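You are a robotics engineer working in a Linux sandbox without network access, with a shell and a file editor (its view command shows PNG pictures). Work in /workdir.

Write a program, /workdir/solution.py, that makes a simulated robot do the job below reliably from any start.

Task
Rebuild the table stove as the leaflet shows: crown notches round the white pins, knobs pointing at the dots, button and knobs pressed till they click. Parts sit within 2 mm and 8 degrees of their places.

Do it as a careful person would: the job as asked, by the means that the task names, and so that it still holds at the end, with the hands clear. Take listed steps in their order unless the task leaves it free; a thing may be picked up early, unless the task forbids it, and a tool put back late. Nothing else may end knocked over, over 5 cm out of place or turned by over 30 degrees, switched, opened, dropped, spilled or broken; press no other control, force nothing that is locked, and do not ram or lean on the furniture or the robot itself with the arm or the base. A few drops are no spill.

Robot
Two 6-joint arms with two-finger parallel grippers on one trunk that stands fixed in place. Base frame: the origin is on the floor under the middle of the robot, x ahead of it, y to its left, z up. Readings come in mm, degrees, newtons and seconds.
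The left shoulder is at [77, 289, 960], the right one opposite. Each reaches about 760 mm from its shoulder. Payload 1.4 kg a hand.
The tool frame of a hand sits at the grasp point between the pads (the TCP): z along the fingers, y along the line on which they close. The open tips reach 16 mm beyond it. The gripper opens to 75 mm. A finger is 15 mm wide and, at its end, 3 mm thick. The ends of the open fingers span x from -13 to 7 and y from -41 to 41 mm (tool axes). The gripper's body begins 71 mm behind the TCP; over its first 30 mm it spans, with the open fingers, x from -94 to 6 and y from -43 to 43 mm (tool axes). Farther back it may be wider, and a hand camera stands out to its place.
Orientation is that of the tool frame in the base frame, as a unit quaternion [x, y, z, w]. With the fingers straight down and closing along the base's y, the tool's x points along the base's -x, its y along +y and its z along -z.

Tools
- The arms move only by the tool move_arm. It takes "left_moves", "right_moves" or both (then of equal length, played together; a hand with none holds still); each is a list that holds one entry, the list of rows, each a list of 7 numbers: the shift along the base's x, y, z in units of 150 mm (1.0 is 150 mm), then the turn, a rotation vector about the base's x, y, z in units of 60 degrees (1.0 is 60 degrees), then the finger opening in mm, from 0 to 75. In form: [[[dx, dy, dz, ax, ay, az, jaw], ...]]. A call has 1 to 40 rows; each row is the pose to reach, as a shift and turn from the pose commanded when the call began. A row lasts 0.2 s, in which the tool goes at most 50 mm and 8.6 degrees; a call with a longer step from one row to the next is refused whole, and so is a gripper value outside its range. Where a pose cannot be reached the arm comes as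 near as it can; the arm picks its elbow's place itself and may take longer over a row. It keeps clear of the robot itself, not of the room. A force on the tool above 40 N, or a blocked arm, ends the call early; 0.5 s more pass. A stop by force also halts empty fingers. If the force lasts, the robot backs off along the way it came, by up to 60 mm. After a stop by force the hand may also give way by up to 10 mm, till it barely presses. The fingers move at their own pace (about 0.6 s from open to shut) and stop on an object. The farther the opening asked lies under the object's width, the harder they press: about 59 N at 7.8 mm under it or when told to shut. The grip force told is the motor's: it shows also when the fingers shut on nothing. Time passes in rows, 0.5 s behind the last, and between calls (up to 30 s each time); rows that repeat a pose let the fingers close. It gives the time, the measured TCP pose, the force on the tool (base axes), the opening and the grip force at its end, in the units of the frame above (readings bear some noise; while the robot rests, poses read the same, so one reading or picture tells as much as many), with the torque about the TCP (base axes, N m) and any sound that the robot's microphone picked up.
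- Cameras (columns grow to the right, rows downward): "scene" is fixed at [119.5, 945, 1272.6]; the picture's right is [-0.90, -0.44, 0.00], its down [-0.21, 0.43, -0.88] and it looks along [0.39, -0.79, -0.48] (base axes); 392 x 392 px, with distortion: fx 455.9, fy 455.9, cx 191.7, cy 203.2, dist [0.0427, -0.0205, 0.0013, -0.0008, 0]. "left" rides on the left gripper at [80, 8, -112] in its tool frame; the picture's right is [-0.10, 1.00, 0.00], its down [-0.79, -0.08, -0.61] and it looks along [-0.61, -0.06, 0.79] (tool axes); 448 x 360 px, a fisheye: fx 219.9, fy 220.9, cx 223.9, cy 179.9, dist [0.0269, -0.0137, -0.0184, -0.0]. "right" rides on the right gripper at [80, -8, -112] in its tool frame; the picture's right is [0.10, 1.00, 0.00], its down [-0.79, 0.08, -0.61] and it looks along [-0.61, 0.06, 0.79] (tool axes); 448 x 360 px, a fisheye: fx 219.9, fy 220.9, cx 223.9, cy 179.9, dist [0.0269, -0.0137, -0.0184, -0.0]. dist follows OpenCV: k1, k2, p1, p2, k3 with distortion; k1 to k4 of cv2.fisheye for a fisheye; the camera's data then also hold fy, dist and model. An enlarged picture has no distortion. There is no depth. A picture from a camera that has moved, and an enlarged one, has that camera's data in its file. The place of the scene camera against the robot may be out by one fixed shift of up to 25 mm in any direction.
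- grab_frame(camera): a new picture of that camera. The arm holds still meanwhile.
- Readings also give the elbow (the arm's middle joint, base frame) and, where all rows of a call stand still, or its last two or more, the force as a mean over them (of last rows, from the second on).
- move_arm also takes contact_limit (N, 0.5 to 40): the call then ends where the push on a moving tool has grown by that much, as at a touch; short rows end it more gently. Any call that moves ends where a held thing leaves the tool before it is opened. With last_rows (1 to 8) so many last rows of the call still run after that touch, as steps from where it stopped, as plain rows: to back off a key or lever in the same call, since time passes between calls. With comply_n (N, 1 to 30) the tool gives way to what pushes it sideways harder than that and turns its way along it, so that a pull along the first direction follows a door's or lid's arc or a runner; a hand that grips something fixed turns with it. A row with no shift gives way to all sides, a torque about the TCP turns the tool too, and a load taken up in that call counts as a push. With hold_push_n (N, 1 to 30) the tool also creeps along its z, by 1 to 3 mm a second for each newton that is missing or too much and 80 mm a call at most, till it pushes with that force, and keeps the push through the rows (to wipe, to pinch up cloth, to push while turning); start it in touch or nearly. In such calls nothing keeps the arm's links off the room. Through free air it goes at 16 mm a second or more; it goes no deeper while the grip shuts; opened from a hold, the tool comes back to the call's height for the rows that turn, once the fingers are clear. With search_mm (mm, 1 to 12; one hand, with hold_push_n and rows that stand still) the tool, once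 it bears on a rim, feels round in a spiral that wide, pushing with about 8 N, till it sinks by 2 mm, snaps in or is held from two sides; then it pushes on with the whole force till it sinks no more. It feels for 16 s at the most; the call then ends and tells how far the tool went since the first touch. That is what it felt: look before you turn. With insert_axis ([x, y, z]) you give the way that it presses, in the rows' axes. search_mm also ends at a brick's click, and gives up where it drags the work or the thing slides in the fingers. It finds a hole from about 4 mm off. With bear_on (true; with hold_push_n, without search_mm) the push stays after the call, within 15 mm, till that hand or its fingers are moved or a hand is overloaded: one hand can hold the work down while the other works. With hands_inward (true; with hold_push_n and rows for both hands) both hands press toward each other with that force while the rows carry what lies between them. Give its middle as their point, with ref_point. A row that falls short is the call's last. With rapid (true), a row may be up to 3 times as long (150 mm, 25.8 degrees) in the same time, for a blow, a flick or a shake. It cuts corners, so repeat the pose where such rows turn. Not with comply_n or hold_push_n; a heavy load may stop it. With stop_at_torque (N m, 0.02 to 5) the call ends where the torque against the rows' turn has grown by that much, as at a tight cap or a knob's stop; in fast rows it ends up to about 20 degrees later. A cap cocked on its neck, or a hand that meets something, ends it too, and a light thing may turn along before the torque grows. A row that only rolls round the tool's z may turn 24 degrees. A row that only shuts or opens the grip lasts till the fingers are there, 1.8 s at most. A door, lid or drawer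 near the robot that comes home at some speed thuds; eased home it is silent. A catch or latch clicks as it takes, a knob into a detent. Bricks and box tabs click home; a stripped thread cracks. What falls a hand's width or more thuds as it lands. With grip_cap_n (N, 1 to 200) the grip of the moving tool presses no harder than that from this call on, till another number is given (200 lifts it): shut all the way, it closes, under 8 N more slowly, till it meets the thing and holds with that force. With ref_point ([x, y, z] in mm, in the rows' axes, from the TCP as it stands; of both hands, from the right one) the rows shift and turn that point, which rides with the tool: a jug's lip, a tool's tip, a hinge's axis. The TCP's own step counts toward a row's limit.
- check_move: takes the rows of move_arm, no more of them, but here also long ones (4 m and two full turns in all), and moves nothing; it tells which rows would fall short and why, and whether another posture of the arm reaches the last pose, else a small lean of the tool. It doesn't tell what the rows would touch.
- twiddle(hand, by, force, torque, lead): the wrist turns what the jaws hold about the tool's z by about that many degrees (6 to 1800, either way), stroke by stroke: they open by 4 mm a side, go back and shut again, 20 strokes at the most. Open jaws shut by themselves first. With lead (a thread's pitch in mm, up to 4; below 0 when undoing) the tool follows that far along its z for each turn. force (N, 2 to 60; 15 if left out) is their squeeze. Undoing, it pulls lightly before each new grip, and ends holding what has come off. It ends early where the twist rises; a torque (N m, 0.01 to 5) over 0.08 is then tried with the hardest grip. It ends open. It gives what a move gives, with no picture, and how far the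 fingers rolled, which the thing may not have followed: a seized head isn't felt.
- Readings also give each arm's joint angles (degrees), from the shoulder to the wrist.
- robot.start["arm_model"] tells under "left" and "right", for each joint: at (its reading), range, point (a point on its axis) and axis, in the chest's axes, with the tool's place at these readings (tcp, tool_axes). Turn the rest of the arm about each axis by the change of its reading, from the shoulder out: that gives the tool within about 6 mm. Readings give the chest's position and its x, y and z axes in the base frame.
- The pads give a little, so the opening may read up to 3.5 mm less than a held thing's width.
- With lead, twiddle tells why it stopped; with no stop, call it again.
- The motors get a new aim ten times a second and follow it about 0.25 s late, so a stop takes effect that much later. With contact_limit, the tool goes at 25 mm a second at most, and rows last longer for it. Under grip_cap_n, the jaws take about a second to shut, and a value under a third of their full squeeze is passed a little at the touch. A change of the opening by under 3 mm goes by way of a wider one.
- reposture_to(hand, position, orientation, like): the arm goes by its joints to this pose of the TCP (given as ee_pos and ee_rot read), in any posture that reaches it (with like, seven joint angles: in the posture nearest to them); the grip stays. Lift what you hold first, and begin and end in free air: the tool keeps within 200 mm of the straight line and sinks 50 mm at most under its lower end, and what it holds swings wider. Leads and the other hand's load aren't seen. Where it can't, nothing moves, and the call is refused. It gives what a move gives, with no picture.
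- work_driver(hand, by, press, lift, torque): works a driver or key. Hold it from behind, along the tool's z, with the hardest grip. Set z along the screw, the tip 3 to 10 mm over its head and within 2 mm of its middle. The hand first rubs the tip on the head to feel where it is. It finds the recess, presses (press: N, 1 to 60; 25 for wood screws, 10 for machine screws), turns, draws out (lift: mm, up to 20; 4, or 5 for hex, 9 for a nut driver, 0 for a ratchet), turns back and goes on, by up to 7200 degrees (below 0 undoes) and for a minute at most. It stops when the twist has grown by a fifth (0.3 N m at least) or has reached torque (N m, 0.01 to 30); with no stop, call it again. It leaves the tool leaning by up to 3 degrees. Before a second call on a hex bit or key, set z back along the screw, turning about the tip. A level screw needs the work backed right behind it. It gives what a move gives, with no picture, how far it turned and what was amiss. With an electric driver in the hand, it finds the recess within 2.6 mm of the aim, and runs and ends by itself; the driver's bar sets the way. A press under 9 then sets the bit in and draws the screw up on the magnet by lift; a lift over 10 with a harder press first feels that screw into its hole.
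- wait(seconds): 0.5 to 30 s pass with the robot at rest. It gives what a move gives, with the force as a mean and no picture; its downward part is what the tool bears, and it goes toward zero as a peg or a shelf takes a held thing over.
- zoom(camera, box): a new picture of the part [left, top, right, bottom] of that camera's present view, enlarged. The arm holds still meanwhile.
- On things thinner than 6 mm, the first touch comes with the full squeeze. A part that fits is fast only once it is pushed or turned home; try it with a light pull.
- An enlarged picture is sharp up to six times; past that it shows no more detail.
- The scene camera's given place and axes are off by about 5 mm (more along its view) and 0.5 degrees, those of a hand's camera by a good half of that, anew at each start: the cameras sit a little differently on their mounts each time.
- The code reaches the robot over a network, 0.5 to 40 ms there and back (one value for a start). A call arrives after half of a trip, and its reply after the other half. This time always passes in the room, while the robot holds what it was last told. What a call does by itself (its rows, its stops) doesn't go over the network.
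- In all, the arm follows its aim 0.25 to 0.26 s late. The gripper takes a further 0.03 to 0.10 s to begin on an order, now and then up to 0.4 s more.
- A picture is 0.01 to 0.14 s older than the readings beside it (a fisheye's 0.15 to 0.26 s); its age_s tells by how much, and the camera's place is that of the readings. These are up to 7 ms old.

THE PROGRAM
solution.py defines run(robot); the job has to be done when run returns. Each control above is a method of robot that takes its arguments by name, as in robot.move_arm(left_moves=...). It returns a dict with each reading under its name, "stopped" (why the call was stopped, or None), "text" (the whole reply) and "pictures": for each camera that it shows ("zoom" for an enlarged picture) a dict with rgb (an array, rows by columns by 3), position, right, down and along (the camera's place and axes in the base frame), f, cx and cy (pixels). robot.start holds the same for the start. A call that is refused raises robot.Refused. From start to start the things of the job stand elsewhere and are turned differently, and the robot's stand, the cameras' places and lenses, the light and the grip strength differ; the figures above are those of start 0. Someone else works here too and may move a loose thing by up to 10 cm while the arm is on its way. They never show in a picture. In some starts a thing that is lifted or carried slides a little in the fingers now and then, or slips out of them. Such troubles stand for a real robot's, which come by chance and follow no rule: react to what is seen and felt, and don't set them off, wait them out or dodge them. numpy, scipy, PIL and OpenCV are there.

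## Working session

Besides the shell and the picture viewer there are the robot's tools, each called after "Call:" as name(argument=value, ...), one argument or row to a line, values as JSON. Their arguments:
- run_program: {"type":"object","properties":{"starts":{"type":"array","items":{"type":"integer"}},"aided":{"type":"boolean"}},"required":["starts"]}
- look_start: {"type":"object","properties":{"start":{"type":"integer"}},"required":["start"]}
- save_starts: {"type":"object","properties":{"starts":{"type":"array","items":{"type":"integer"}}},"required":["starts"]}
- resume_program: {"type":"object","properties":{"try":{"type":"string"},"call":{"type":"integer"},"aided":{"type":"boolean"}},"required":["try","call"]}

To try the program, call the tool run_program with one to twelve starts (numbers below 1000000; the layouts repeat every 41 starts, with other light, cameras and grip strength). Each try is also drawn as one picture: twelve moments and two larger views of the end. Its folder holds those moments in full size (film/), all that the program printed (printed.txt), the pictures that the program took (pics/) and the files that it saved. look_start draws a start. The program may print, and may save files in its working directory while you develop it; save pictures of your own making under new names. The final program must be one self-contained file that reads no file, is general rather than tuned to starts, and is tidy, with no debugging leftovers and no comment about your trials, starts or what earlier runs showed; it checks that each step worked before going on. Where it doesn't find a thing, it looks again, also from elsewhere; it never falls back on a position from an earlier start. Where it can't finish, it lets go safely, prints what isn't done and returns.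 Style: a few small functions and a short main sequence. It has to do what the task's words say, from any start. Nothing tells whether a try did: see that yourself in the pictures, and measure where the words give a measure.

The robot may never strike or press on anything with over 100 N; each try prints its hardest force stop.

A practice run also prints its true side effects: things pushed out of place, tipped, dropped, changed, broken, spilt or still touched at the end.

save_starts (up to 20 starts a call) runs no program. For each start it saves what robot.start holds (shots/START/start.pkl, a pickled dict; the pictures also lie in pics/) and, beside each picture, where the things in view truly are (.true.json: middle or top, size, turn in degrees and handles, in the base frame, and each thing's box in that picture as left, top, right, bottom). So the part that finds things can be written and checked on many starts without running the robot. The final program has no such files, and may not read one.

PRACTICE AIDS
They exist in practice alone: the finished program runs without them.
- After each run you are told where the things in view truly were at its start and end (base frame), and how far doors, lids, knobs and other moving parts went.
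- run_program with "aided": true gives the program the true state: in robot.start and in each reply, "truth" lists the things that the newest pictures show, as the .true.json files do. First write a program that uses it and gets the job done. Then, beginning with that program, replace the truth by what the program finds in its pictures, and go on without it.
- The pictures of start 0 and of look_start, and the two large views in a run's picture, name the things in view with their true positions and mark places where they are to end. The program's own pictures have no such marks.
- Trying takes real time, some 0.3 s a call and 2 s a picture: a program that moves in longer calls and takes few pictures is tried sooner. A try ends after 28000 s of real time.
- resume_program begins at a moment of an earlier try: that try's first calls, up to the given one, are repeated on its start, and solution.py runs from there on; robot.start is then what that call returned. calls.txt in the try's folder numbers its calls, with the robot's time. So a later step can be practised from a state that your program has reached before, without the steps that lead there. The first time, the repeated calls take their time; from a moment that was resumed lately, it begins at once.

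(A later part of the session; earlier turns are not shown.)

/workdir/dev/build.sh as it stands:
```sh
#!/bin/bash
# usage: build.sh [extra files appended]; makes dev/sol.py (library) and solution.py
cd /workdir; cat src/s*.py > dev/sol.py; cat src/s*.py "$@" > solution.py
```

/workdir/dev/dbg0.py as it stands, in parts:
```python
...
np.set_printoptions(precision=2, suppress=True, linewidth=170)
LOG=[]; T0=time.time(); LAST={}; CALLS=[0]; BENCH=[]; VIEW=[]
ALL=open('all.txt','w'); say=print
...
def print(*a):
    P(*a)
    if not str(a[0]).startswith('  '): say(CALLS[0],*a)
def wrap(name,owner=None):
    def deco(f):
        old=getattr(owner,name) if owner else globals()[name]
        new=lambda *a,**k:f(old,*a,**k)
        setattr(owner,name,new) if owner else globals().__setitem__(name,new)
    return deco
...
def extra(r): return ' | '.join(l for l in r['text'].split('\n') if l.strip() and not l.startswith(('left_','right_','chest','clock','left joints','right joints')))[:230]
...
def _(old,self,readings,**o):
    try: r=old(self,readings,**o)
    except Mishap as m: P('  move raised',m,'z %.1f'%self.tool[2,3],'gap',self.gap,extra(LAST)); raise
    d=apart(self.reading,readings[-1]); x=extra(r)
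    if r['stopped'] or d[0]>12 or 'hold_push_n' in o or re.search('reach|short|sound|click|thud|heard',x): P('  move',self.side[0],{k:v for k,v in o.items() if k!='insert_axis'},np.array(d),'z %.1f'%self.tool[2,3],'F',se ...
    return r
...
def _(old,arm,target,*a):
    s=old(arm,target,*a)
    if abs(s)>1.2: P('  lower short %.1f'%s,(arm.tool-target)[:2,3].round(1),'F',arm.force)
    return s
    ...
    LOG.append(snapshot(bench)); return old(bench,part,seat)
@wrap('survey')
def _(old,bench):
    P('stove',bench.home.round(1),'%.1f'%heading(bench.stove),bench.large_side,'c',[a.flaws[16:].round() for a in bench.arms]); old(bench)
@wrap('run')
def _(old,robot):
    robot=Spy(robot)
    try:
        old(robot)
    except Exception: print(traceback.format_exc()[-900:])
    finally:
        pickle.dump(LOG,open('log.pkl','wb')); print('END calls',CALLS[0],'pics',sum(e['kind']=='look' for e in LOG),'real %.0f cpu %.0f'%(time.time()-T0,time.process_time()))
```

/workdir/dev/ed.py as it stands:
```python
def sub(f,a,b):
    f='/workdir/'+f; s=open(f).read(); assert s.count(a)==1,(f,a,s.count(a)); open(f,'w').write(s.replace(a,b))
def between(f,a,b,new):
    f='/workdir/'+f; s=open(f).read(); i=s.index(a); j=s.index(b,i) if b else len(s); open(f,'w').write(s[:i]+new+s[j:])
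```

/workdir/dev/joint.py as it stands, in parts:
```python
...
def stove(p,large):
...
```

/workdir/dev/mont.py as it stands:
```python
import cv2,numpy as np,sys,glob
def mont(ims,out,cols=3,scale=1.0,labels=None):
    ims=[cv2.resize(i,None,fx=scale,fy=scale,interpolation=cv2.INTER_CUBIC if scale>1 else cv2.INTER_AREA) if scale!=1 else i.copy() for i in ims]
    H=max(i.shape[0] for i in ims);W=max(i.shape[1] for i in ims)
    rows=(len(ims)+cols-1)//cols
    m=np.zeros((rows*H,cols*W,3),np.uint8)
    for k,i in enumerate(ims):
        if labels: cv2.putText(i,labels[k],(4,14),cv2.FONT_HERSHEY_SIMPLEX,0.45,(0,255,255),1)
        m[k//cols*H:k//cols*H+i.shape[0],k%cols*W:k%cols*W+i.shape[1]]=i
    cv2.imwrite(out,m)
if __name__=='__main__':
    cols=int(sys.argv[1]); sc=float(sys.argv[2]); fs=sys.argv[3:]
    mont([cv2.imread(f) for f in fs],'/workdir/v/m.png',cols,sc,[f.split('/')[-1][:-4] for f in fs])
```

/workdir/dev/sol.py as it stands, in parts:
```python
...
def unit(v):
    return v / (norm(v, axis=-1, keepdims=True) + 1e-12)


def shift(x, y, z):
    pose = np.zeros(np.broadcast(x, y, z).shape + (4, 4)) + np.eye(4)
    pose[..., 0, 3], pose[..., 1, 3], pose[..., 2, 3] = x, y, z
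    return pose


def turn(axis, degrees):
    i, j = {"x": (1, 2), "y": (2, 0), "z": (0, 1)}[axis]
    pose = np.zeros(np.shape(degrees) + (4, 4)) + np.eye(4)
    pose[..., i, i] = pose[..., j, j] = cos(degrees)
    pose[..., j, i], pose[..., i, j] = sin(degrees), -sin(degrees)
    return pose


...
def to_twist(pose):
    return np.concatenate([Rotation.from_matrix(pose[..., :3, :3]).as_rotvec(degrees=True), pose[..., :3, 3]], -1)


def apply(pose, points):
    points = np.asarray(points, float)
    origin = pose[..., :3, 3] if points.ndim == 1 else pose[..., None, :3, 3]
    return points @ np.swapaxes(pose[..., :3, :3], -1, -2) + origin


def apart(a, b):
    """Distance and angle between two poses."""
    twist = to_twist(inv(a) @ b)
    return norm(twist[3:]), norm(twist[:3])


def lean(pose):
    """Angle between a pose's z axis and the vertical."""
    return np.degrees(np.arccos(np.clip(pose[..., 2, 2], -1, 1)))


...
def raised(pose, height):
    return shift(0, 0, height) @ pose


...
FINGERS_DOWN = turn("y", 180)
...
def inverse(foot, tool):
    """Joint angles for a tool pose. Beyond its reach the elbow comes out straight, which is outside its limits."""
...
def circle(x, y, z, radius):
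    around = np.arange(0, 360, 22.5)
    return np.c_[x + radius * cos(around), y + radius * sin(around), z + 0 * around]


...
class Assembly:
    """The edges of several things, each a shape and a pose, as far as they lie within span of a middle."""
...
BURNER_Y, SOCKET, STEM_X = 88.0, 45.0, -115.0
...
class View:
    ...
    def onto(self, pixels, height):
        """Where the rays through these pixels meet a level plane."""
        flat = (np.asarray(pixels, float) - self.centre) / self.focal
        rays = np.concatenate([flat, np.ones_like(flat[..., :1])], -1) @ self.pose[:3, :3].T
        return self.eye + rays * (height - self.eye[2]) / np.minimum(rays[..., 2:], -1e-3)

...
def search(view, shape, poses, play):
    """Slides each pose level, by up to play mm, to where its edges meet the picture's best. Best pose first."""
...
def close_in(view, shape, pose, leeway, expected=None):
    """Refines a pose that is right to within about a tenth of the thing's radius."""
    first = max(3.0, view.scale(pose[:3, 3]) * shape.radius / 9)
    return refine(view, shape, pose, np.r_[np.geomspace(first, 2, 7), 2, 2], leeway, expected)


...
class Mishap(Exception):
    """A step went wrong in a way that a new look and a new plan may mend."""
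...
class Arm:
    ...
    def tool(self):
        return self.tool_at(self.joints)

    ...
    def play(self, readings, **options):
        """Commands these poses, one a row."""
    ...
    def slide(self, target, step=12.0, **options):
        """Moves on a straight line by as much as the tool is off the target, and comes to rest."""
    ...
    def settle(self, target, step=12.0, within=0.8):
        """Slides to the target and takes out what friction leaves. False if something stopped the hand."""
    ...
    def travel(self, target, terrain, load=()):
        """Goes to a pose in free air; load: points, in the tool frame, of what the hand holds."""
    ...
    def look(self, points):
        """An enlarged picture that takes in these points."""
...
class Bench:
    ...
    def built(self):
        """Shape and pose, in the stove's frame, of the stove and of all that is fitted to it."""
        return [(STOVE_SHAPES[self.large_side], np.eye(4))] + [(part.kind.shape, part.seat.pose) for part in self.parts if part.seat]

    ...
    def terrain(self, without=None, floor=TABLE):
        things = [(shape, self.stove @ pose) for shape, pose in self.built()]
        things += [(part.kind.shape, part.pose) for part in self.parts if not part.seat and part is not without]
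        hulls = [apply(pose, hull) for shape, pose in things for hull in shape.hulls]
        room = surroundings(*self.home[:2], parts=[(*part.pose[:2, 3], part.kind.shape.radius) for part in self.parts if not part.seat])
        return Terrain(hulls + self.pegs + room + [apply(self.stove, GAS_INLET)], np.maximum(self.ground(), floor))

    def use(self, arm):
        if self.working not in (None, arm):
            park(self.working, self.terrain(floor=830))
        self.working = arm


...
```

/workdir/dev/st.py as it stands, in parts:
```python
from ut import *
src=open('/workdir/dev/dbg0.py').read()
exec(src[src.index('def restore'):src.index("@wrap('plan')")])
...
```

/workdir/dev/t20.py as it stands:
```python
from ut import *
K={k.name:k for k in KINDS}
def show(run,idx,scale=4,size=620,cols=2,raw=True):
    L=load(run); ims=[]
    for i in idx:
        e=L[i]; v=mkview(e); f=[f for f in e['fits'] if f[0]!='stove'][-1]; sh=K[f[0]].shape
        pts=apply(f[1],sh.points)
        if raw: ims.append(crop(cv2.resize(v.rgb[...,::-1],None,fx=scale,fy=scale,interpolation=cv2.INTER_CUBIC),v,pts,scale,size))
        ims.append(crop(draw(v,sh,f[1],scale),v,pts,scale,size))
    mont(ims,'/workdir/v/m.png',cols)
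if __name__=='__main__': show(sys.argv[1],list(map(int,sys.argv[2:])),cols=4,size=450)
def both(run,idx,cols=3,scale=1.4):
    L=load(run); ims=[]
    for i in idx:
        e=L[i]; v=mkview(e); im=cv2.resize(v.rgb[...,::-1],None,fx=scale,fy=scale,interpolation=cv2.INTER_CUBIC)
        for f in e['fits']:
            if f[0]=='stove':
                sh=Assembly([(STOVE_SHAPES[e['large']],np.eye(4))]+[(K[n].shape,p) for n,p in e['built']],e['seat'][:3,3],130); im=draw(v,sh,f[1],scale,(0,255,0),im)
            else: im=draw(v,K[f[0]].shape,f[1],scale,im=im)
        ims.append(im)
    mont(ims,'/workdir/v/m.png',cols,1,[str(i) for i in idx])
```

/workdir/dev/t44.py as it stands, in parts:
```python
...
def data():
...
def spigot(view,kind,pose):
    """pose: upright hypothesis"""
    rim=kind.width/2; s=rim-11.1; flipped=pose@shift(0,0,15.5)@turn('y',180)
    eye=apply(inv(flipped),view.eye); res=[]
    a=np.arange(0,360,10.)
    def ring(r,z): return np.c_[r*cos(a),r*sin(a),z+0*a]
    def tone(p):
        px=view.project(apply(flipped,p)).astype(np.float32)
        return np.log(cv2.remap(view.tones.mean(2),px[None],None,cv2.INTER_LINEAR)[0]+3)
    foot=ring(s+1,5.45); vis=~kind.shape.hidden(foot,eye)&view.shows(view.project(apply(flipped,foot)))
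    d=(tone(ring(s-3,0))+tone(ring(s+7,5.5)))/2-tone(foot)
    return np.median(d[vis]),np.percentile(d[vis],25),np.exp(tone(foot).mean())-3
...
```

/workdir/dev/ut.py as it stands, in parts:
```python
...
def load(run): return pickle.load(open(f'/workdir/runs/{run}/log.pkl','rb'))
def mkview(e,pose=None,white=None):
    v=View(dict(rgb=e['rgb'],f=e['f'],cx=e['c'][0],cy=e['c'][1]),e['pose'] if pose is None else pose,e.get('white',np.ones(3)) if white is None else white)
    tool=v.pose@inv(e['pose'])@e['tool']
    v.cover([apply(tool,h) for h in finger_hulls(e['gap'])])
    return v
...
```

View /workdir/v/m.png

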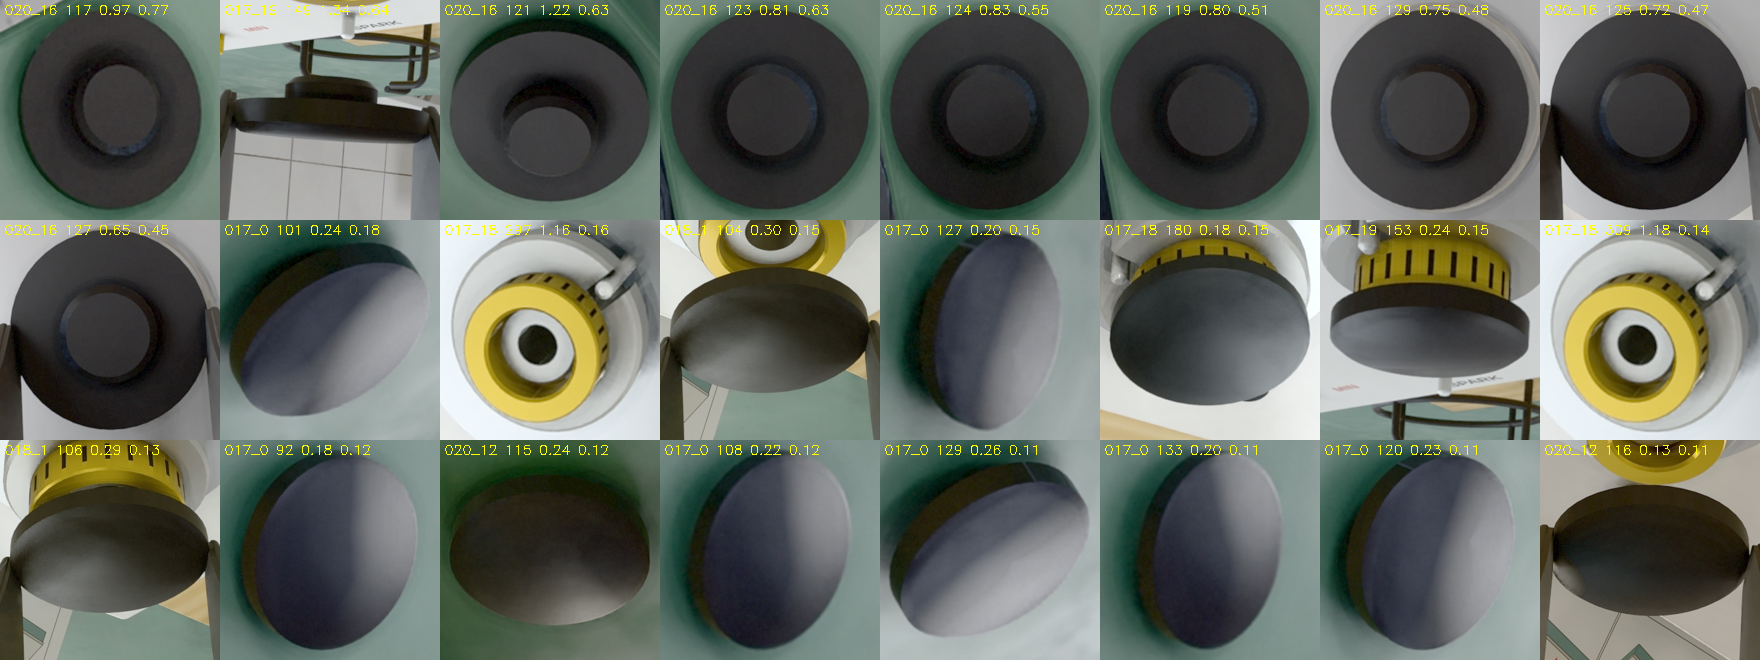

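```bash
cd /workdir/dev; sed -i 's|d=(tone(ring(s-3,0))+tone(ring(s+7,5.5)))/2-tone(foot)|d=np.minimum(tone(ring(s-3,0)),tone(ring(s+7,5.5)))-tone(foot)|' t44.py; cat > t46.py <<'E'
from t44 import *
Dc=data(); R=[]
for r,i,e,f in Dc:
    if r=='017_start18' and i>290: continue
    v=mkview(e); R.append((spigot(v,K[f[0]],f[1]),r,i,lean(inv(f[1])@v.pose@turn('x',180)),np.degrees(np.arccos(unit(apply(inv(f[1]),v.eye))[2]))))
R.sort(key=lambda x:-x[0][0])
for x in R[:16]: print(np.array(x[0]),x[1],x[2],'%.0f'%x[4])
E
python3 t46.py
```

```text
[1.17 0.59 8.54] 020_start16 121 35
[0.88 0.71 4.96] 020_start16 117 17
[0.77 0.59 3.49] 020_start16 123 5
[0.77 0.49 3.67] 020_start16 119 5
[0.74 0.41 5.74] 020_start16 129 4
[0.72 0.49 2.58] 020_start16 124 5
[0.65 0.3  3.46] 020_start16 125 6
[0.62 0.3  3.62] 020_start16 127 6
[ 0.25 -0.29 57.78] 017_start18 243 16
[ 0.11  0.01 31.47] 017_start19 153 67
[ 0.08  0.03 24.57] 017_start18 180 46
[ 0.06 -0.28 18.76] 018_start27 115 52
[ 0.06 -0.05 16.96] 017_start26 112 49
[ 0.05 -0.32 16.09] 017_start27 108 51
[ 0.05 -0.07 16.36] 017_start27 105 44
[ 0.03 -0.25 18.09] 017_start27 106 50
```

```bash
cd /workdir; for r in runs/018* runs/020*; do echo -n "$r: "; grep -B1 -E "^ *[0-9]+ +[0-9]+ +gap|fingers missed" $r/all.txt | grep -oE "lower short -?[0-9.]+|missed" | sed 's/lower short //' | tr '\n' ' '; echo " / picks $(grep -c ' gap [0-9.]* off' $r/all.txt)"; done;  awk '$1>=355 && $1<=395' runs/020_start12/all.txt | cut -c1-200 | grep -v "stove 0";  awk '$1>=600 && $1<=745' runs/020_start12/all.txt | cut -c1-200 | grep -v "stove 0"
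```

```text
runs/018_start0: 0.6 -0.1 0.3 -0.5 -0.2 -0.3 -0.2 0.4 -0.7 missed  / picks 9
runs/018_start1: -0.6 0.2 0.1 0.7 -0.5 -0.2 0.4 -0.0 -0.3 -1.8 -0.5 0.1 0.5 19.5 missed 1.7  / picks 15
runs/018_start18: -0.1 1.4 0.2 0.2 -0.2 0.3 -0.3 0.3 -0.6 0.3 -0.1 -0.9 -0.3 0.4 -1.0 -1.2 0.8  / picks 17
runs/018_start27: 0.3 -0.2 0.1 -0.3 -0.1 4.1 missed 34.5 missed 0.3 0.3 0.4 0.2 -0.2 0.4 46.3 missed 3.1 missed 49.6 missed 3.5 missed 0.1 -0.3 0.0  / picks 20
runs/018_start3: -0.2 -0.3 0.3 0.4 -0.7 0.6 14.6 missed -0.2 0.2 -0.0 -0.0 0.6 -0.7 -0.3 -0.6 5.8 missed 0.5 -0.3  / picks 19
runs/018_start9: -0.4 0.2 -0.2 0.3 0.2 -0.7 0.0 -0.6 0.4 0.3 -0.8 0.1 0.6 0.6 0.6 -0.6 0.6  / picks 17
runs/020_start10: 2.0 2.6 2.3 2.2 3.7  / picks 16
runs/020_start12: 1.7 1.8 12.6 missed 2.2  / picks 16
runs/020_start16: -1.7 3.7 missed 2.1  / picks 17
runs/020_start5: 1.9 2.3 2.6  / picks 9
 355  666   v107 misplacement 0.86 [-0.1  0.2  0.  -0.2  0.5 -0.4]
 356  666   seated? large cap [0.04 0.   0.22 0.26 0.34]
 356  666 LEG seat small cap left cost 10.9 tilt 0 off 0 [245.  -3. 741.] -> [442.  44. 831.]
 358  670   v110 measure_loose 0.71 [-0.3  0.4 -0.   1.2 -3.8  1.4]
 362  675   v111 measure_loose 0.70 [-0.2  0.3 -0.  -0.5 -0.5 -0.1]
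 366  680   move l {'contact_limit': 16} [17.68  2.42] z 776.3 F [0.5 0.8 0.5] stopped in row 5 (left hand): the force on the tool changed by as much as was asked; the commanded pose now lies on the r
 367  682   move l {'contact_limit': 16} [16.3   3.09] z 774.4 F [-1.1  0.8  0.8] stopped in row 5 (left hand): the force on the tool changed by as much as was asked; the commanded pose now lies on th
 368  684   move l {'contact_limit': 16} [16.31  3.44] z 773.8 F [ 0.1 -1.2  0.1] stopped in row 5 (left hand): the force on the tool changed by as much as was asked; the commanded pose now lies on th
 369  685   move l {'contact_limit': 16} [16.3  3.5] z 773.6 F [-0.7  1.   0.6] stopped in row 5 (left hand): the force on the tool changed by as much as was asked; the commanded pose now lies on the 
 369  685   lower short 12.6 [-10.6  -0.3] F [-0.7  1.   0.6]
 371  687 Trying again: the fingers missed the small cap
 373  690 v112 [246.  -7. 740.] small cap 0.75 [248.  -8. 742.] tilt 0
 373  690 LEG seat small cap right cost 14.2 tilt 24 off 5 [248.  -8. 742.] -> [442.  44. 831.]
 376  700   v114 measure_loose 0.72 [ 0.2  0.1 -0.  -2.6  3.9 -1.5]
 381  707   v115 measure_loose 0.66 [ 0.   0.1  0.  -0.4 -0.  -0.2]
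 388  717   gap 40.3 off [0.  0.1 0.1 0.3 0.  0.1]
 390  720   v116 measure_held 0.69 [-0.1 -0.9 -0.   0.5  0.4 -0.7]
 395  724   v118 measure_held 0.69 [-0.  -0.1 -0.  -0.  -0.1  0.1]
 605 1009   move r {} [15.67  1.5 ] z 832.3 F [-5.3 -5.1 22.2] 
 610 1015   move r {} [14.35  0.8 ] z 832.1 F [-3.5 -3.8 19.3] 
 615 1022   move r {} [14.39  0.68] z 832.1 F [-2.3 -1.7 20.4] 
 620 1028   move r {} [14.    0.94] z 831.9 F [-1.  -1.3 19.1] 
 625 1035   move r {} [14.99  0.39] z 832.0 F [-4.4 -4.1 18.9] 
 630 1042   move r {} [16.14  1.12] z 832.1 F [-2.7 -1.3 21.5] 
 635 1048   move r {} [14.17  0.52] z 832.3 F [-5.2 -4.1 17.1] 
 640 1055   move r {} [13.64  0.48] z 832.1 F [-2.8 -3.9 19.9] 
 645 1061   move r {} [14.1   0.87] z 831.9 F [ 1.7 -3.3 18.3] 
 650 1068   move r {} [14.1   1.87] z 832.0 F [ 1.4 -1.6 19.7] 
 655 1075   move r {} [15.55  2.54] z 832.1 F [ 0.6 -1.3 18.6] 
 660 1081   move r {} [15.42  2.13] z 832.4 F [-0.5 -0.9 18.6] 
 665 1088   move r {} [15.75  1.46] z 832.6 F [-2.   0.5 18.3] 
 670 1094   move r {} [16.27  1.83] z 832.3 F [-2.4 -1.2 19.2] 
 671 1095   insert False calls 72 [-0.5  0.6 15.2] F [1.1 0.9 0.6]
 673 1097   v162 measure_held 0.88 [-0.2  0.5 -0.  -0.1 -0.1  0.2]
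 676 1103   v163 measure_held 0.78 [-0.1  0.1  0.  -0.  -0.  -0. ]
 681 1111 Trying again: the button doesn't go in
 683 1114 v164 [ 273. -288.  748.] button 0.82 [ 273. -292.  745.] tilt 10
 683 1114 LEG seat button right cost 1.2 tilt 20 off 0 [ 273. -292.  745.] -> [332. 137. 803.]
 686 1122   v166 measure_loose 0.68 [ 7.5 -2.9  0.   1.6  3.   2. ]
 686 1122 LEG seat button right cost 1.6 tilt 20 off 0 [ 275. -289.  746.] -> [332. 137. 803.]
 688 1125   v168 measure_loose 0.63 [-0.3 -0.6 -0.  -0.4 -1.4  0.6]
 692 1130   v169 measure_loose 0.58 [ 0.1  0.1 -0.  -0.2 -0.8  1.1]
 699 1140   gap 17.0 off [ 0.1 -0.2 -0.1 -0.5  0.1 -0.1]
 701 1144   v170 measure_held 0.85 [ 1.1 -0.4  0.   1.2  1.7 -1.6]
 706 1149   v172 measure_held 0.81 [ 0.1 -0.1 -0.   0.   0.   0. ]
 711 1156   insert True calls 1 [ 0.2 -0.3  0.9] F [0.8 0.7 0.7]
 712 1158   move r {} [5.   0.39] z 825.4 F [1.  1.7 7.9] heard: snap
 713 1158   press True calls 2 [ 1.  -0.1 -1.3] F [-2.5 -3.3 -0.9]
 716 1162   v174 misplacement 0.70 [-1.9  0.6 -0.  -1.1 -0.2  0.8]
 717 1162   seated? button [0.28 0.   0.05 0.26 0.42]
 717 1162 LEG seat knob right cost 0.2 tilt 5 off 0 [ 334. -219.  749.] -> [328.  49. 803.]
 719 1168   v177 measure_loose 0.84 [ 0.1  0.4  0.2 -1.1  2.3 -1.8]
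 722 1172   v178 measure_loose 0.88 [ 0.   0.1 -0.1  0.   0.3  0.1]
 726 1179   gap 26.8 off [-0.1  0.   0.2  0.1 -0.1  0.2]
 728 1181   v179 measure_held 0.77 [-0.  -0.   0.  -0.5 -0.2  0.7]
 733 1187   v181 measure_held 0.81 [ 0.1  0.1 -0.1 -0.  -0.  -0.1]
 738 1194   insert True calls 1 [-0.7  0.2  1.7] F [0.2 0.3 0.9]
 739 1195   move r {} [6.58 0.77] z 824.5 F [ 2.3  0.  11.5] heard: snap
 740 1196   press True calls 2 [-1.2  1.   0.3] F [ 1.  -1.8  3.3]
 743 1199   v183 misplacement 0.78 [-0.   0.3  0.1  0.9 -1.1  0.7]
 744 1199   seated? knob [0.11 0.02 0.19 0.09 0.38]
 745 1204 The stove is rebuilt.
 745 1204 END calls 745 pics 164 real 2514 cpu 161
```

```bash
cd /workdir; awk '$1>=366 && $1<=369' runs/020_start12/all.txt | cut -c100-400;  awk '$1>=505 && $1<=604' runs/020_start12/all.txt | cut -c1-200; cd dev; python3 -c "
from t20 import *
L=load('020_start12')
for i in (110,111): e=L[i]; print(e['tool'].round(2), apply(e['tool'],[80,0,-112]), inverse(np.array([60,300,960.]),e['reading']))
idx=[i for i,e in enumerate(L) if e['kind']=='look' and 505<=e['call']<=717]; print([(i,L[i]['tag']) for i in idx])
both('020_start12',[111,152,153,154,155,156,157,170,171],3,1.3)
"
```

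```text
ft hand): the force on the tool changed by as much as was asked; the commanded pose now lies on the row's line, as far along as the tool got
(left hand): the force on the tool changed by as much as was asked; the commanded pose now lies on the row's line, as far along as the tool got
(left hand): the force on the tool changed by as much as was asked; the commanded pose now lies on the row's line, as far along as the tool got
eft hand): the force on the tool changed by as much as was asked; the commanded pose now lies on the row's line, as far along as the tool got

 506  885   gap 16.5 off [ 0.1  0.  -0.3  0.3 -0.2 -0.1]
 508  890   v154 measure_held 0.79 [ 0.2 -1.2 -0.  -1.8  2.7  1.9]
 509  890   v155 stove 0.71 [ 0.7  0.   0.1 -0.   0.8  0.2]
 513  894   v156 measure_held 0.80 [ 0.1 -0.1 -0.   0.1  0.1  0.2]
 514  894   v157 stove 0.72 [ 0.8 -0.  -0.1  1.2 -0.  -0.4]
 518  900   move r {} [14.82  1.16] z 832.1 F [-4.4 -3.9 17.1] 
 523  907   move r {} [17.73  1.57] z 832.3 F [-2.4 -2.9 20.4] 
 528  913   move r {} [18.49  1.79] z 831.9 F [-3.3 -3.6 22. ] 
 533  919   move r {} [16.85  1.05] z 832.0 F [-2.2 -3.3 21.3] 
 538  926   move r {} [18.47  2.39] z 831.9 F [-0.3 -2.6 20.4] 
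 543  932   move r {} [18.28  2.23] z 832.0 F [-2.2 -2.9 19.3] 
 548  939   move r {} [17.83  1.26] z 831.9 F [-3.  -1.9 21.8] 
 553  945   move r {} [19.21  2.59] z 832.3 F [-4.6 -6.4 22.2] 
 558  952   move r {} [17.83  2.26] z 832.2 F [-4.  -5.5 23. ] 
 563  958   move r {} [15.69  0.61] z 831.6 F [ 0.5 -4.4 23.4] 
 568  964   move r {} [17.36  2.22] z 831.6 F [ 2.1 -2.9 20.6] 
 573  971   move r {} [19.79  3.91] z 832.3 F [ 0.3 -1.4 19.4] 
 578  978   move r {} [20.48  3.87] z 832.3 F [ 0.9 -1.4 19.5] 
 583  984   move r {} [19.61  3.42] z 832.6 F [ 0.1 -1.5 19.2] 
 588  991   move r {} [18.2   1.99] z 833.1 F [ 0.  -2.6 21.6] 
 589  992   insert False calls 72 [ 2.  -0.5 14.3] F [-4.  -4.1  3.2]
 591  993   v158 measure_held 0.82 [-0.1  0.4 -0.  -0.1 -0.1  0. ]
 592  993   v159 stove 0.72 [ 1.  -0.1  0.3 -0.7  1.7  0.4]
 596  998   v160 measure_held 0.82 [ 0.   0.  -0.  -0.  -0.  -0.1]
 597  998   v161 stove 0.72 [ 0.9 -0.   0.1 -0.3  1.2 -0.4]
[[ -1.    -0.09   0.   247.2 ]
 [ -0.09   1.    -0.    -3.65]
 [ -0.    -0.    -1.   815.38]
 [  0.     0.     0.     1.  ]] [167.48 -10.66 927.35] [-53.88  31.32 102.15  44.14   1.06 -59.18]
[[ -1.    -0.09  -0.01 249.55]
 [ -0.09   1.    -0.01  -7.  ]
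 [  0.01  -0.01  -1.   785.19]
 [  0.     0.     0.     1.  ]] [171.1  -12.98 898.12] [-53.55  35.69 103.03  38.85   0.26 -58.78]
[(154, 'measure_held'), (155, 'seat_seen'), (156, 'measure_held'), (157, 'seat_seen'), (158, 'measure_held'), (159, 'seat_seen'), (160, 'measure_held'), (161, 'seat_seen'), (162, 'measure_held'), (163, 'measure_held'), (164, 'close_up'), (166, 'measure_loose'), (168, 'measure_loose'), (169, 'measure_loose'), (170, 'measure_held'), (171, 'seat_seen'), (172, 'measure_held'), (173, 'seat_seen'), (174, 'misplacement'), (175, 'seat_seen')]
```

View /workdir/v/m.png

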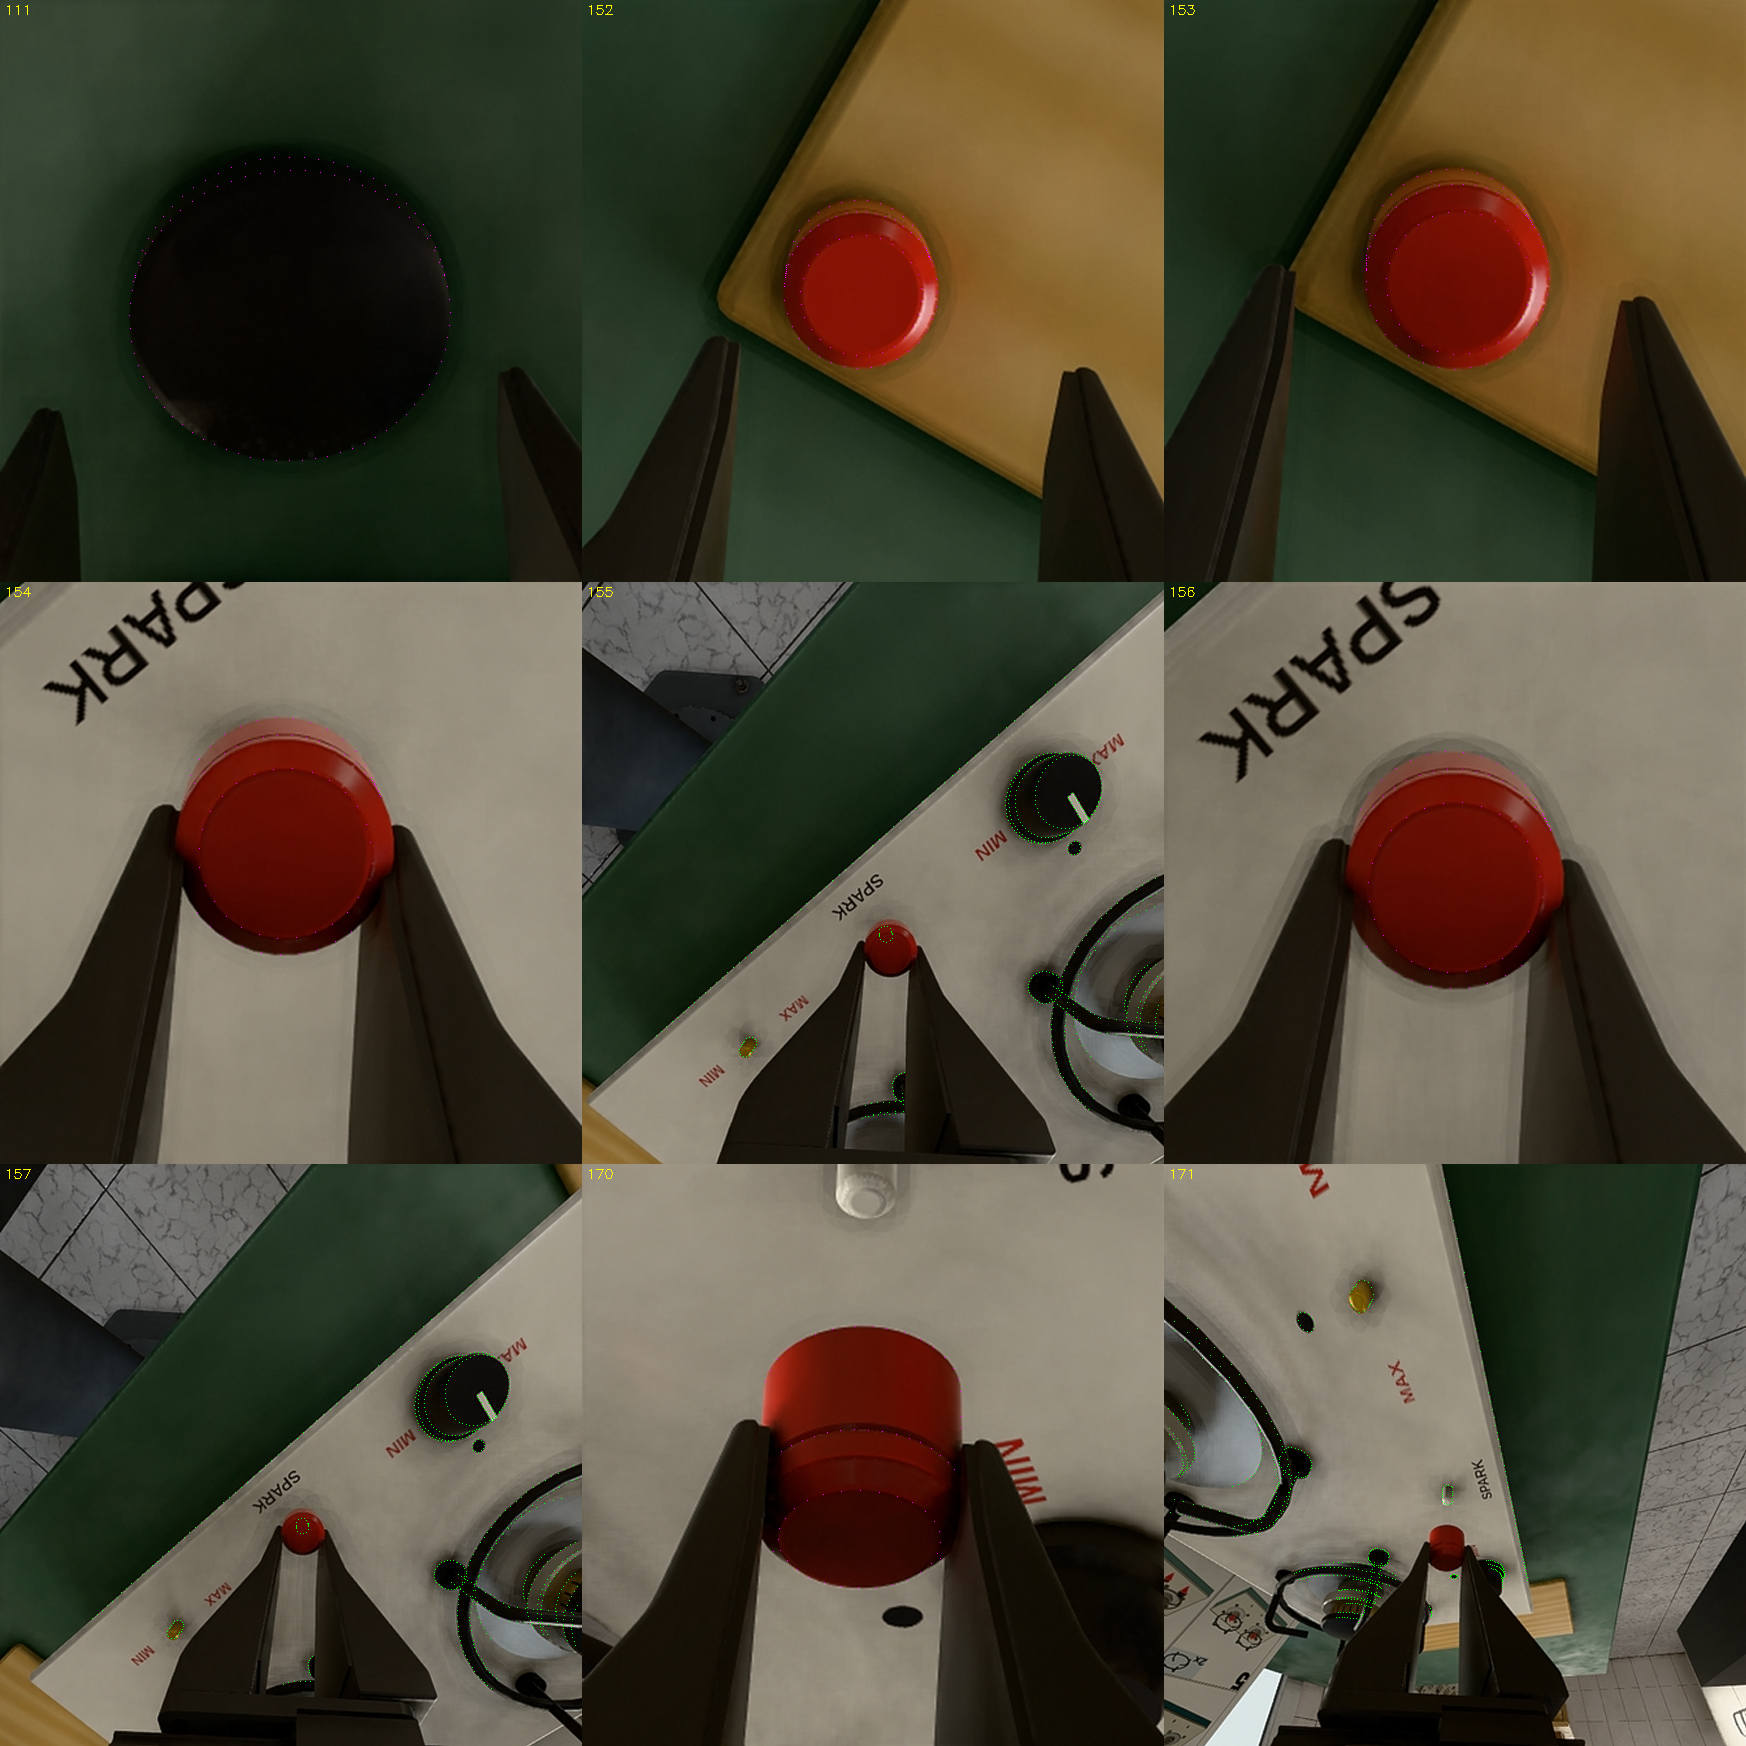

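```bash
cd /workdir; ls runs/020_start12 | head; sed -n '512,524p' runs/020_start12/calls.txt | cut -c1-400
```

```text
all.txt
calls.txt
film
film.png
log.pkl
pics
printed.txt
solution.py
512 894.3 s move_arm
513 894.3 s zoom
514 894.4 s zoom
515 895.8 s move_arm
516 896.9 s move_arm
517 898.0 s move_arm
518 900.2 s move_arm
519 901.1 s move_arm
520 902.2 s move_arm
521 903.4 s move_arm
522 904.5 s move_arm
523 906.6 s move_arm
524 907.6 s move_arm
```

```bash
cd /workdir/dev; python3 - <<'E'
from ed import *
sub('dev/dbg0.py',"    d=apart(self.reading,readings[-1]); x=extra(r)\n","    d=apart(self.reading,readings[-1]); x=extra(r); MOVES.append(dict(call=CALLS[0],side=self.side,stack=[f.name for f in traceback.extract_stack() if f.name not in ('_','<lambda>')][-4:],cmd=readings[-1],aim=self.aim,reading=self.reading,tool=self.tool,F=self.force,gap=self.gap,stopped=r['stopped']))\n")
sub('dev/dbg0.py',"LOG=[]; T0","LOG=[]; MOVES=[]; T0")
sub('dev/dbg0.py',"pickle.dump(LOG,open('log.pkl','wb'));","pickle.dump(LOG,open('log.pkl','wb')); pickle.dump(MOVES,open('moves.pkl','wb'));")
from ut import *
L=load('020_start12'); T=L[156]['tool']; T2=L[111]['tool']
open('dbg2.py','w').write('''

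@wrap('survey')
def _(old,bench):
    arm=bench.arms[1]; bench.use(arm); arm.jaw=17
    T=raised(np.array(%s),12)
    arm.travel(raised(T,21),bench.terrain(floor=830))
    shape=Assembly(bench.built(),np.array([STEM_X,0,0]),220)
    def rec(tag,want):
        v=arm.look(apply(bench.stove@shift(STEM_X,0,0),circle(0,0,0,110)))
        f=close_in(v,shape,search(v,shape,bench.stove[None],4)[0],(0.7,0.7,1,4,4,3),bench.stove)
        say(tag,'tool-want',(arm.tool-want)[:3,3].round(1),'aim-read',(arm.aim-arm.reading)[:3,3].round(1),'seen',(apply(f.pose,[STEM_X,0,10])-apply(bench.stove,[STEM_X,0,10])).round(1),'%%.2f'%%f.score,'F',arm.force)
    rec('start',raised(T,21)); arm.settle(T,8,.5); rec('settled',T); arm.settle(T,8,.5); rec('settled',T)
    above=arm.aim
    for x,y,_ in np.vstack([np.zeros(3),circle(0,0,0,1.7)[::3],circle(0,0,0,3.2)[1::4]]):
        if x or y: arm.settle(shift(x,y,-1)@T,4,.6); rec(' set %%.1f %%.1f'%%(x,y),shift(x,y,-1)@T)
        arm.slide(shift(x,y,-6)@T,2.5); rec('   down',shift(x,y,-6)@T)
        arm.play(np.array([above]*2))
    raise Mishap('done')
'''%np.round(T,5).tolist())
print(T, apply(T2,[80,0,-112]), [e for e in L if e['kind']=='state'][-1]['arms'][0]['flaws'], L[111]['reading'])
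E
./build.sh dev/dbg0.py dev/dbg2.py
```

```text
[[ -0.63   0.74  -0.25 339.55]
 [  0.69   0.68   0.26 130.29]
 [  0.36  -0.01  -0.93 835.75]
 [  0.     0.     0.     1.  ]] [171.1  -12.98 898.12] [ 0.82 -0.59  1.38  1.8  -1.02  1.08  0.06 -0.17  0.32 -0.62  0.25 -0.08  0.1  -3.06  2.06 -2.35  5.91 -0.49 -2.79] [[ -1.    -0.09   0.03 249.06]
 [ -0.09   1.    -0.03 -18.04]
 [ -0.03  -0.03  -1.   788.55]
 [  0.     0.     0.     1.  ]]
```

Call:
run_program(
  starts=[12],
  aided=true,
)

```text
start 12: the program ran to its end; ended at 198 s after 118 calls; force stops 0; side effects: none; picture: runs/021_start12/film.png
truly, at the start (base frame, mm): table stove middle [431.0, 132.0, 784.0], turned -93.0 degrees; large burner crown middle [510.0, -123.0, 761.0], turned 60.0 degrees; large flame ring middle [614.0, -190.0, 745.0], turned 66.0 degrees; large stove cap middle [250.0, -191.0, 747.0], turned 13.0 degrees; stove pan support middle [603.0, 468.0, 771.0], turned 150.0 degrees; small burner crown middle [494.0, -348.0, 753.0], turned 164.0 degrees; small flame ring middle [628.0, -355.0, 745.0], turned 117.0 degrees; small stove cap middle [249.0, -5.0, 746.0], turned -79.0 degrees; stove pan support middle [395.0, 494.0, 775.0], turned 107.0 degrees; stove knob middle [275.0, -88.0, 758.0], turned -74.0 degrees; stove knob middle [337.0, -218.0, 758.0], turned -58.0 degrees; spark button middle [279.0, -291.0, 756.0], turned -155.0 degrees; burner board middle [410.0, -195.0, 747.0], turned -90.0 degrees
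truly, at the end (base frame, mm): table stove middle [431.0, 132.0, 784.0], turned -93.0 degrees; large stove cap middle [250.0, -191.0, 747.0], turned 13.0 degrees; stove pan support middle [603.0, 468.0, 771.0], turned 150.0 degrees; small burner crown middle [494.0, -348.0, 753.0], turned 164.0 degrees; small flame ring middle [628.0, -355.0, 745.0], turned 117.0 degrees; small stove cap middle [249.0, -5.0, 746.0], turned -79.0 degrees; stove pan support middle [395.0, 494.0, 775.0], turned 107.0 degrees; stove knob middle [275.0, -88.0, 758.0], turned -74.0 degrees; stove knob middle [337.0, -218.0, 758.0], turned -58.0 degrees; spark button middle [279.0, -291.0, 756.0], turned -155.0 degrees; burner board middle [410.0, -195.0, 747.0], turned -90.0 degrees; stove leaflet middle [693.0, 87.0, 873.0], turned -93.0 degrees; support board middle [430.0, 445.0, 744.0], turned -89.0 degrees
-1.9] aim-read [-0.1  2.1  2.1] seen [-0.1  0.5  0.8] 0.82 F [1.1 0.9 0.8]
settled tool-want [ 0.3 -1.2 -0.5] aim-read [-0.9  1.4  0.2] seen [-0.1  0.6  0.5] 0.84 F [ 1.3  0.9 -0.6]
   down tool-want [-0.3 -0.1  0.4] aim-read [-0.6  1.5 -0.2] seen [-1.3  0.9  0.1] 0.82 F [-0.2 -0.3  0.4]
 set 1.7 0.0 tool-want [ 0.2 -1.6 -1.5] aim-read [0.7 1.4 0.7] seen [ 0.6 -0.1  0.2] 0.83 F [ 0.4  1.1 -1. ]
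   down tool-want [0.3 0.6 1.5] aim-read [ 0.5  0.9 -0.8] seen [-0.7  0.6  0.1] 0.84 F [-2.4 -1.7  0.6]
 set 0.7 1.6 tool-want [ 0.2 -1.8 -2. ] aim-read [0.7 1.7 1. ] seen [-0.3  0.7  0.6] 0.84 F [ 1.2  1.5 -0.8]
   down tool-want [0.7 0.5 2.1] aim-read [ 0.   1.2 -1.1] seen [-1.4  1.3  0.1] 0.83 F [-0.3 -0.9  0.8]
 set -1.2 1.2 tool-want [ 0.1 -0.8 -0.2] aim-read [0.4 0.5 1.3] seen [-0.9  1.1  0.7] 0.83 F [ 0.4  1.2 -0.7]
   down tool-want [ 0.1 -1.2  0. ] aim-read [0.3 1.7 1.2] seen [-0.4  0.7  0.4] 0.83 F [1.  1.2 0.7]
 set -1.6 -0.7 tool-want [-0.2 -0.6 -0.1] aim-read [0.9 1.1 1. ] seen [-0.4  0.9  0.7] 0.83 F [1.1 1.4 1.5]
   down tool-want [ 0.9 -0.3  2.8] aim-read [ 0.1  1.4 -1.8] seen [0.  0.4 0.3] 0.82 F [-1.1 -0.2 -0.8]
 set -0.0 -1.7 tool-want [ 2.  -0.   1.7] aim-read [-1.   0.5 -0.6] seen [ 0.8 -0.   0.1] 0.83 F [-2.2 -2.1  0.2]
   down tool-want [-1.6 -1.5 -2. ] aim-read [0.7 2.  1.3] seen [-0.7  0.7  0.6] 0.80 F [ 1.5  1.4 -0.1]
 set 1.6 -0.7 tool-want [ 1.1 -0.7  1.1] aim-read [-0.9  1.1 -0.8] seen [ 0.7 -0.2  0.1] 0.83 F [-3.2 -1.2  0.3]
   down tool-want [-1.5 -1.1 -2.3] aim-read [0.6 2.2 1.4] seen [0.2 0.5 0.8] 0.82 F [2.1 2.3 0.4]
 set 3.0 1.2 tool-want [ 0.9 -0.9  0.1] aim-read [-0.4  1.  -1.7] seen [0.4 0.2 0.3] 0.83 F [-0.4  0.4  0.6]
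   down tool-want [-1.4 -1.1 -2.5] aim-read [1.  2.1 0.8] seen [-1.1  1.1  0.9] 0.82 F [1.7 0.9 0.3]
 set -1.2 3.0 tool-want [ 0.8 -0.3  1.2] aim-read [-0.6  1.9 -0.3] seen [-1.1  1.1  0.3] 0.84 F [-1.6 -1.7 -0.4]
   down tool-want [0.2 0.  0.8] aim-read [-0.8  1.8 -1.1] seen [-1.5  1.3  0.1] 0.85 F [ 0.3 -0.8 -0.2]
 set -3.0 -1.2 tool-want [ 0.  -1.1 -0.2] aim-read [0.7 1.7 0.1] seen [-0.1  0.3  0.6] 0.83 F [ 0.9  0.6 -0.4]
   down tool-want [0.6 0.5 1.7] aim-read [ 0.1  1.2 -1.6] seen [-0.7  0.7  0. ] 0.82 F [-0.1  0.3  0. ]
 set 1.2 -3.0 tool-want [ 1.1 -0.2  0.6] aim-read [-0.1  1.   0.2] seen [0.3 0.  0.2] 0.83 F [-1.6 -0.7 -0.6]
   down tool-want [ 0.  -0.8  0.9] aim-read [-0.1  1.7 -0.7] seen [-0.1  0.2  0.3] 0.82 F [0.3 0.9 1.3]
118 The stove is not rebuilt: done
118 END calls 118 pics 38 real 302 cpu 47
```

```bash
cd /workdir/dev; cat > t47.py <<'E'
from t20 import *
L=load('020_start5'); rows=[]
for i in (100,112,115,118,121,124,125,128):
    e=L[i]; v=mkview(e); g=v.tones; pts=[]
    gr=(g[...,1]+3)/(g[...,2]+3)
    for u in (75,90,360,375):
        col=cv2.blur(gr,(7,3))[:,u]; k=np.nonzero(col>1.17)[0]
        if len(k): pts.append((u,k[0]))
    a,b=v.onto(np.array(pts,float),850),v.onto(np.array(pts,float),870)
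    print(i,v.eye.round(1),'x at 850',a[:,0].round(1),'at 870',b[:,0].round(1))
E
python3 t47.py
```

```text
100 [ 147.4 -110.2  909.5] x at 850 [170.6 170.6 170.3 170.3] at 870 [162.8 162.8 162.6 162.6]
112 [129.  139.8 918.5] x at 850 [164.4 164.3 164.2 164.3] at 870 [154.  154.  153.9 154. ]
115 [122.1 125.  916.2] x at 850 [164.6 164.6 164.5 164.4] at 870 [151.8 151.7 151.7 151.7]
118 [123.6 126.9 915.4] x at 850 [164.9 164.9 164.8 164.9] at 870 [152.3 152.3 152.2 152.3]
121 [127.3 156.9 917. ] x at 850 [164.8 164.7 164.6 164.7] at 870 [153.6 153.6 153.5 153.5]
124 [136.8 142.5 923. ] x at 850 [162.4 162.4 169.6 162.4] at 870 [155.4 155.4 160.6 155.4]
125 [132.9 144.2 893.3] x at 850 [163.7 163.7 163.6 163.6] at 870 [149.4 149.4 149.4 149.4]
128 [126.4 172.7 916.5] x at 850 [164.8 164.8 164.6 164.6] at 870 [153.2 153.2 153.1 153.1]
```

```bash
cd /workdir/dev; cat > dbg2.py <<'E'


@wrap('survey')
def _(old,bench):
    def dive(arm,T,z0,z1,tag):
        bench.use(arm); arm.jaw=40
        P0=shift(0,0,z0-T[2,3])@T; arm.travel(raised(P0,30),bench.terrain(floor=790)); arm.settle(P0)
        out=[]
        for z in np.arange(z0-4,z1-1,-4):
            W=shift(0,0,z-T[2,3])@T; r=arm.play(np.array([raised(arm.aim,-4)]*3)); tw=to_twist(inv(W)@arm.tool)
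            out.append('%.0f:%.0f,%.0f,%.0f/%.1f'%(arm.tool[2,3],*tw[3:],norm(tw[:3])))
            if 'reach' in r['text'] or r['stopped']: out.append(extra(r)[:60]); break
            if norm(tw[3:])>7: break
        say(tag,' '.join(out[-5:]),'F',arm.force.round()); arm.aim=arm.reading; arm.settle(raised(P0,30))
    L,R=bench.arms
    for x in (228,250): dive(L,shift(x,370,0)@FINGERS_DOWN,796,762,'plate %d'%x)
    for d in (22,34,46,58):
        dive(R,bench.stove@shift(-50,-180-d,0)@turn('z',90)@FINGERS_DOWN,min(824,836-0.9*d+12),770,'back %d'%d)
    for d in (7,13,20):
        dive(R,bench.stove@shift(-70,-180-20-d,0)@FINGERS_DOWN,824-d,770,'side %d'%d)
    raise Mishap('done')
E
./build.sh dev/dbg0.py dev/dbg2.py
```

```text
(no output)
```

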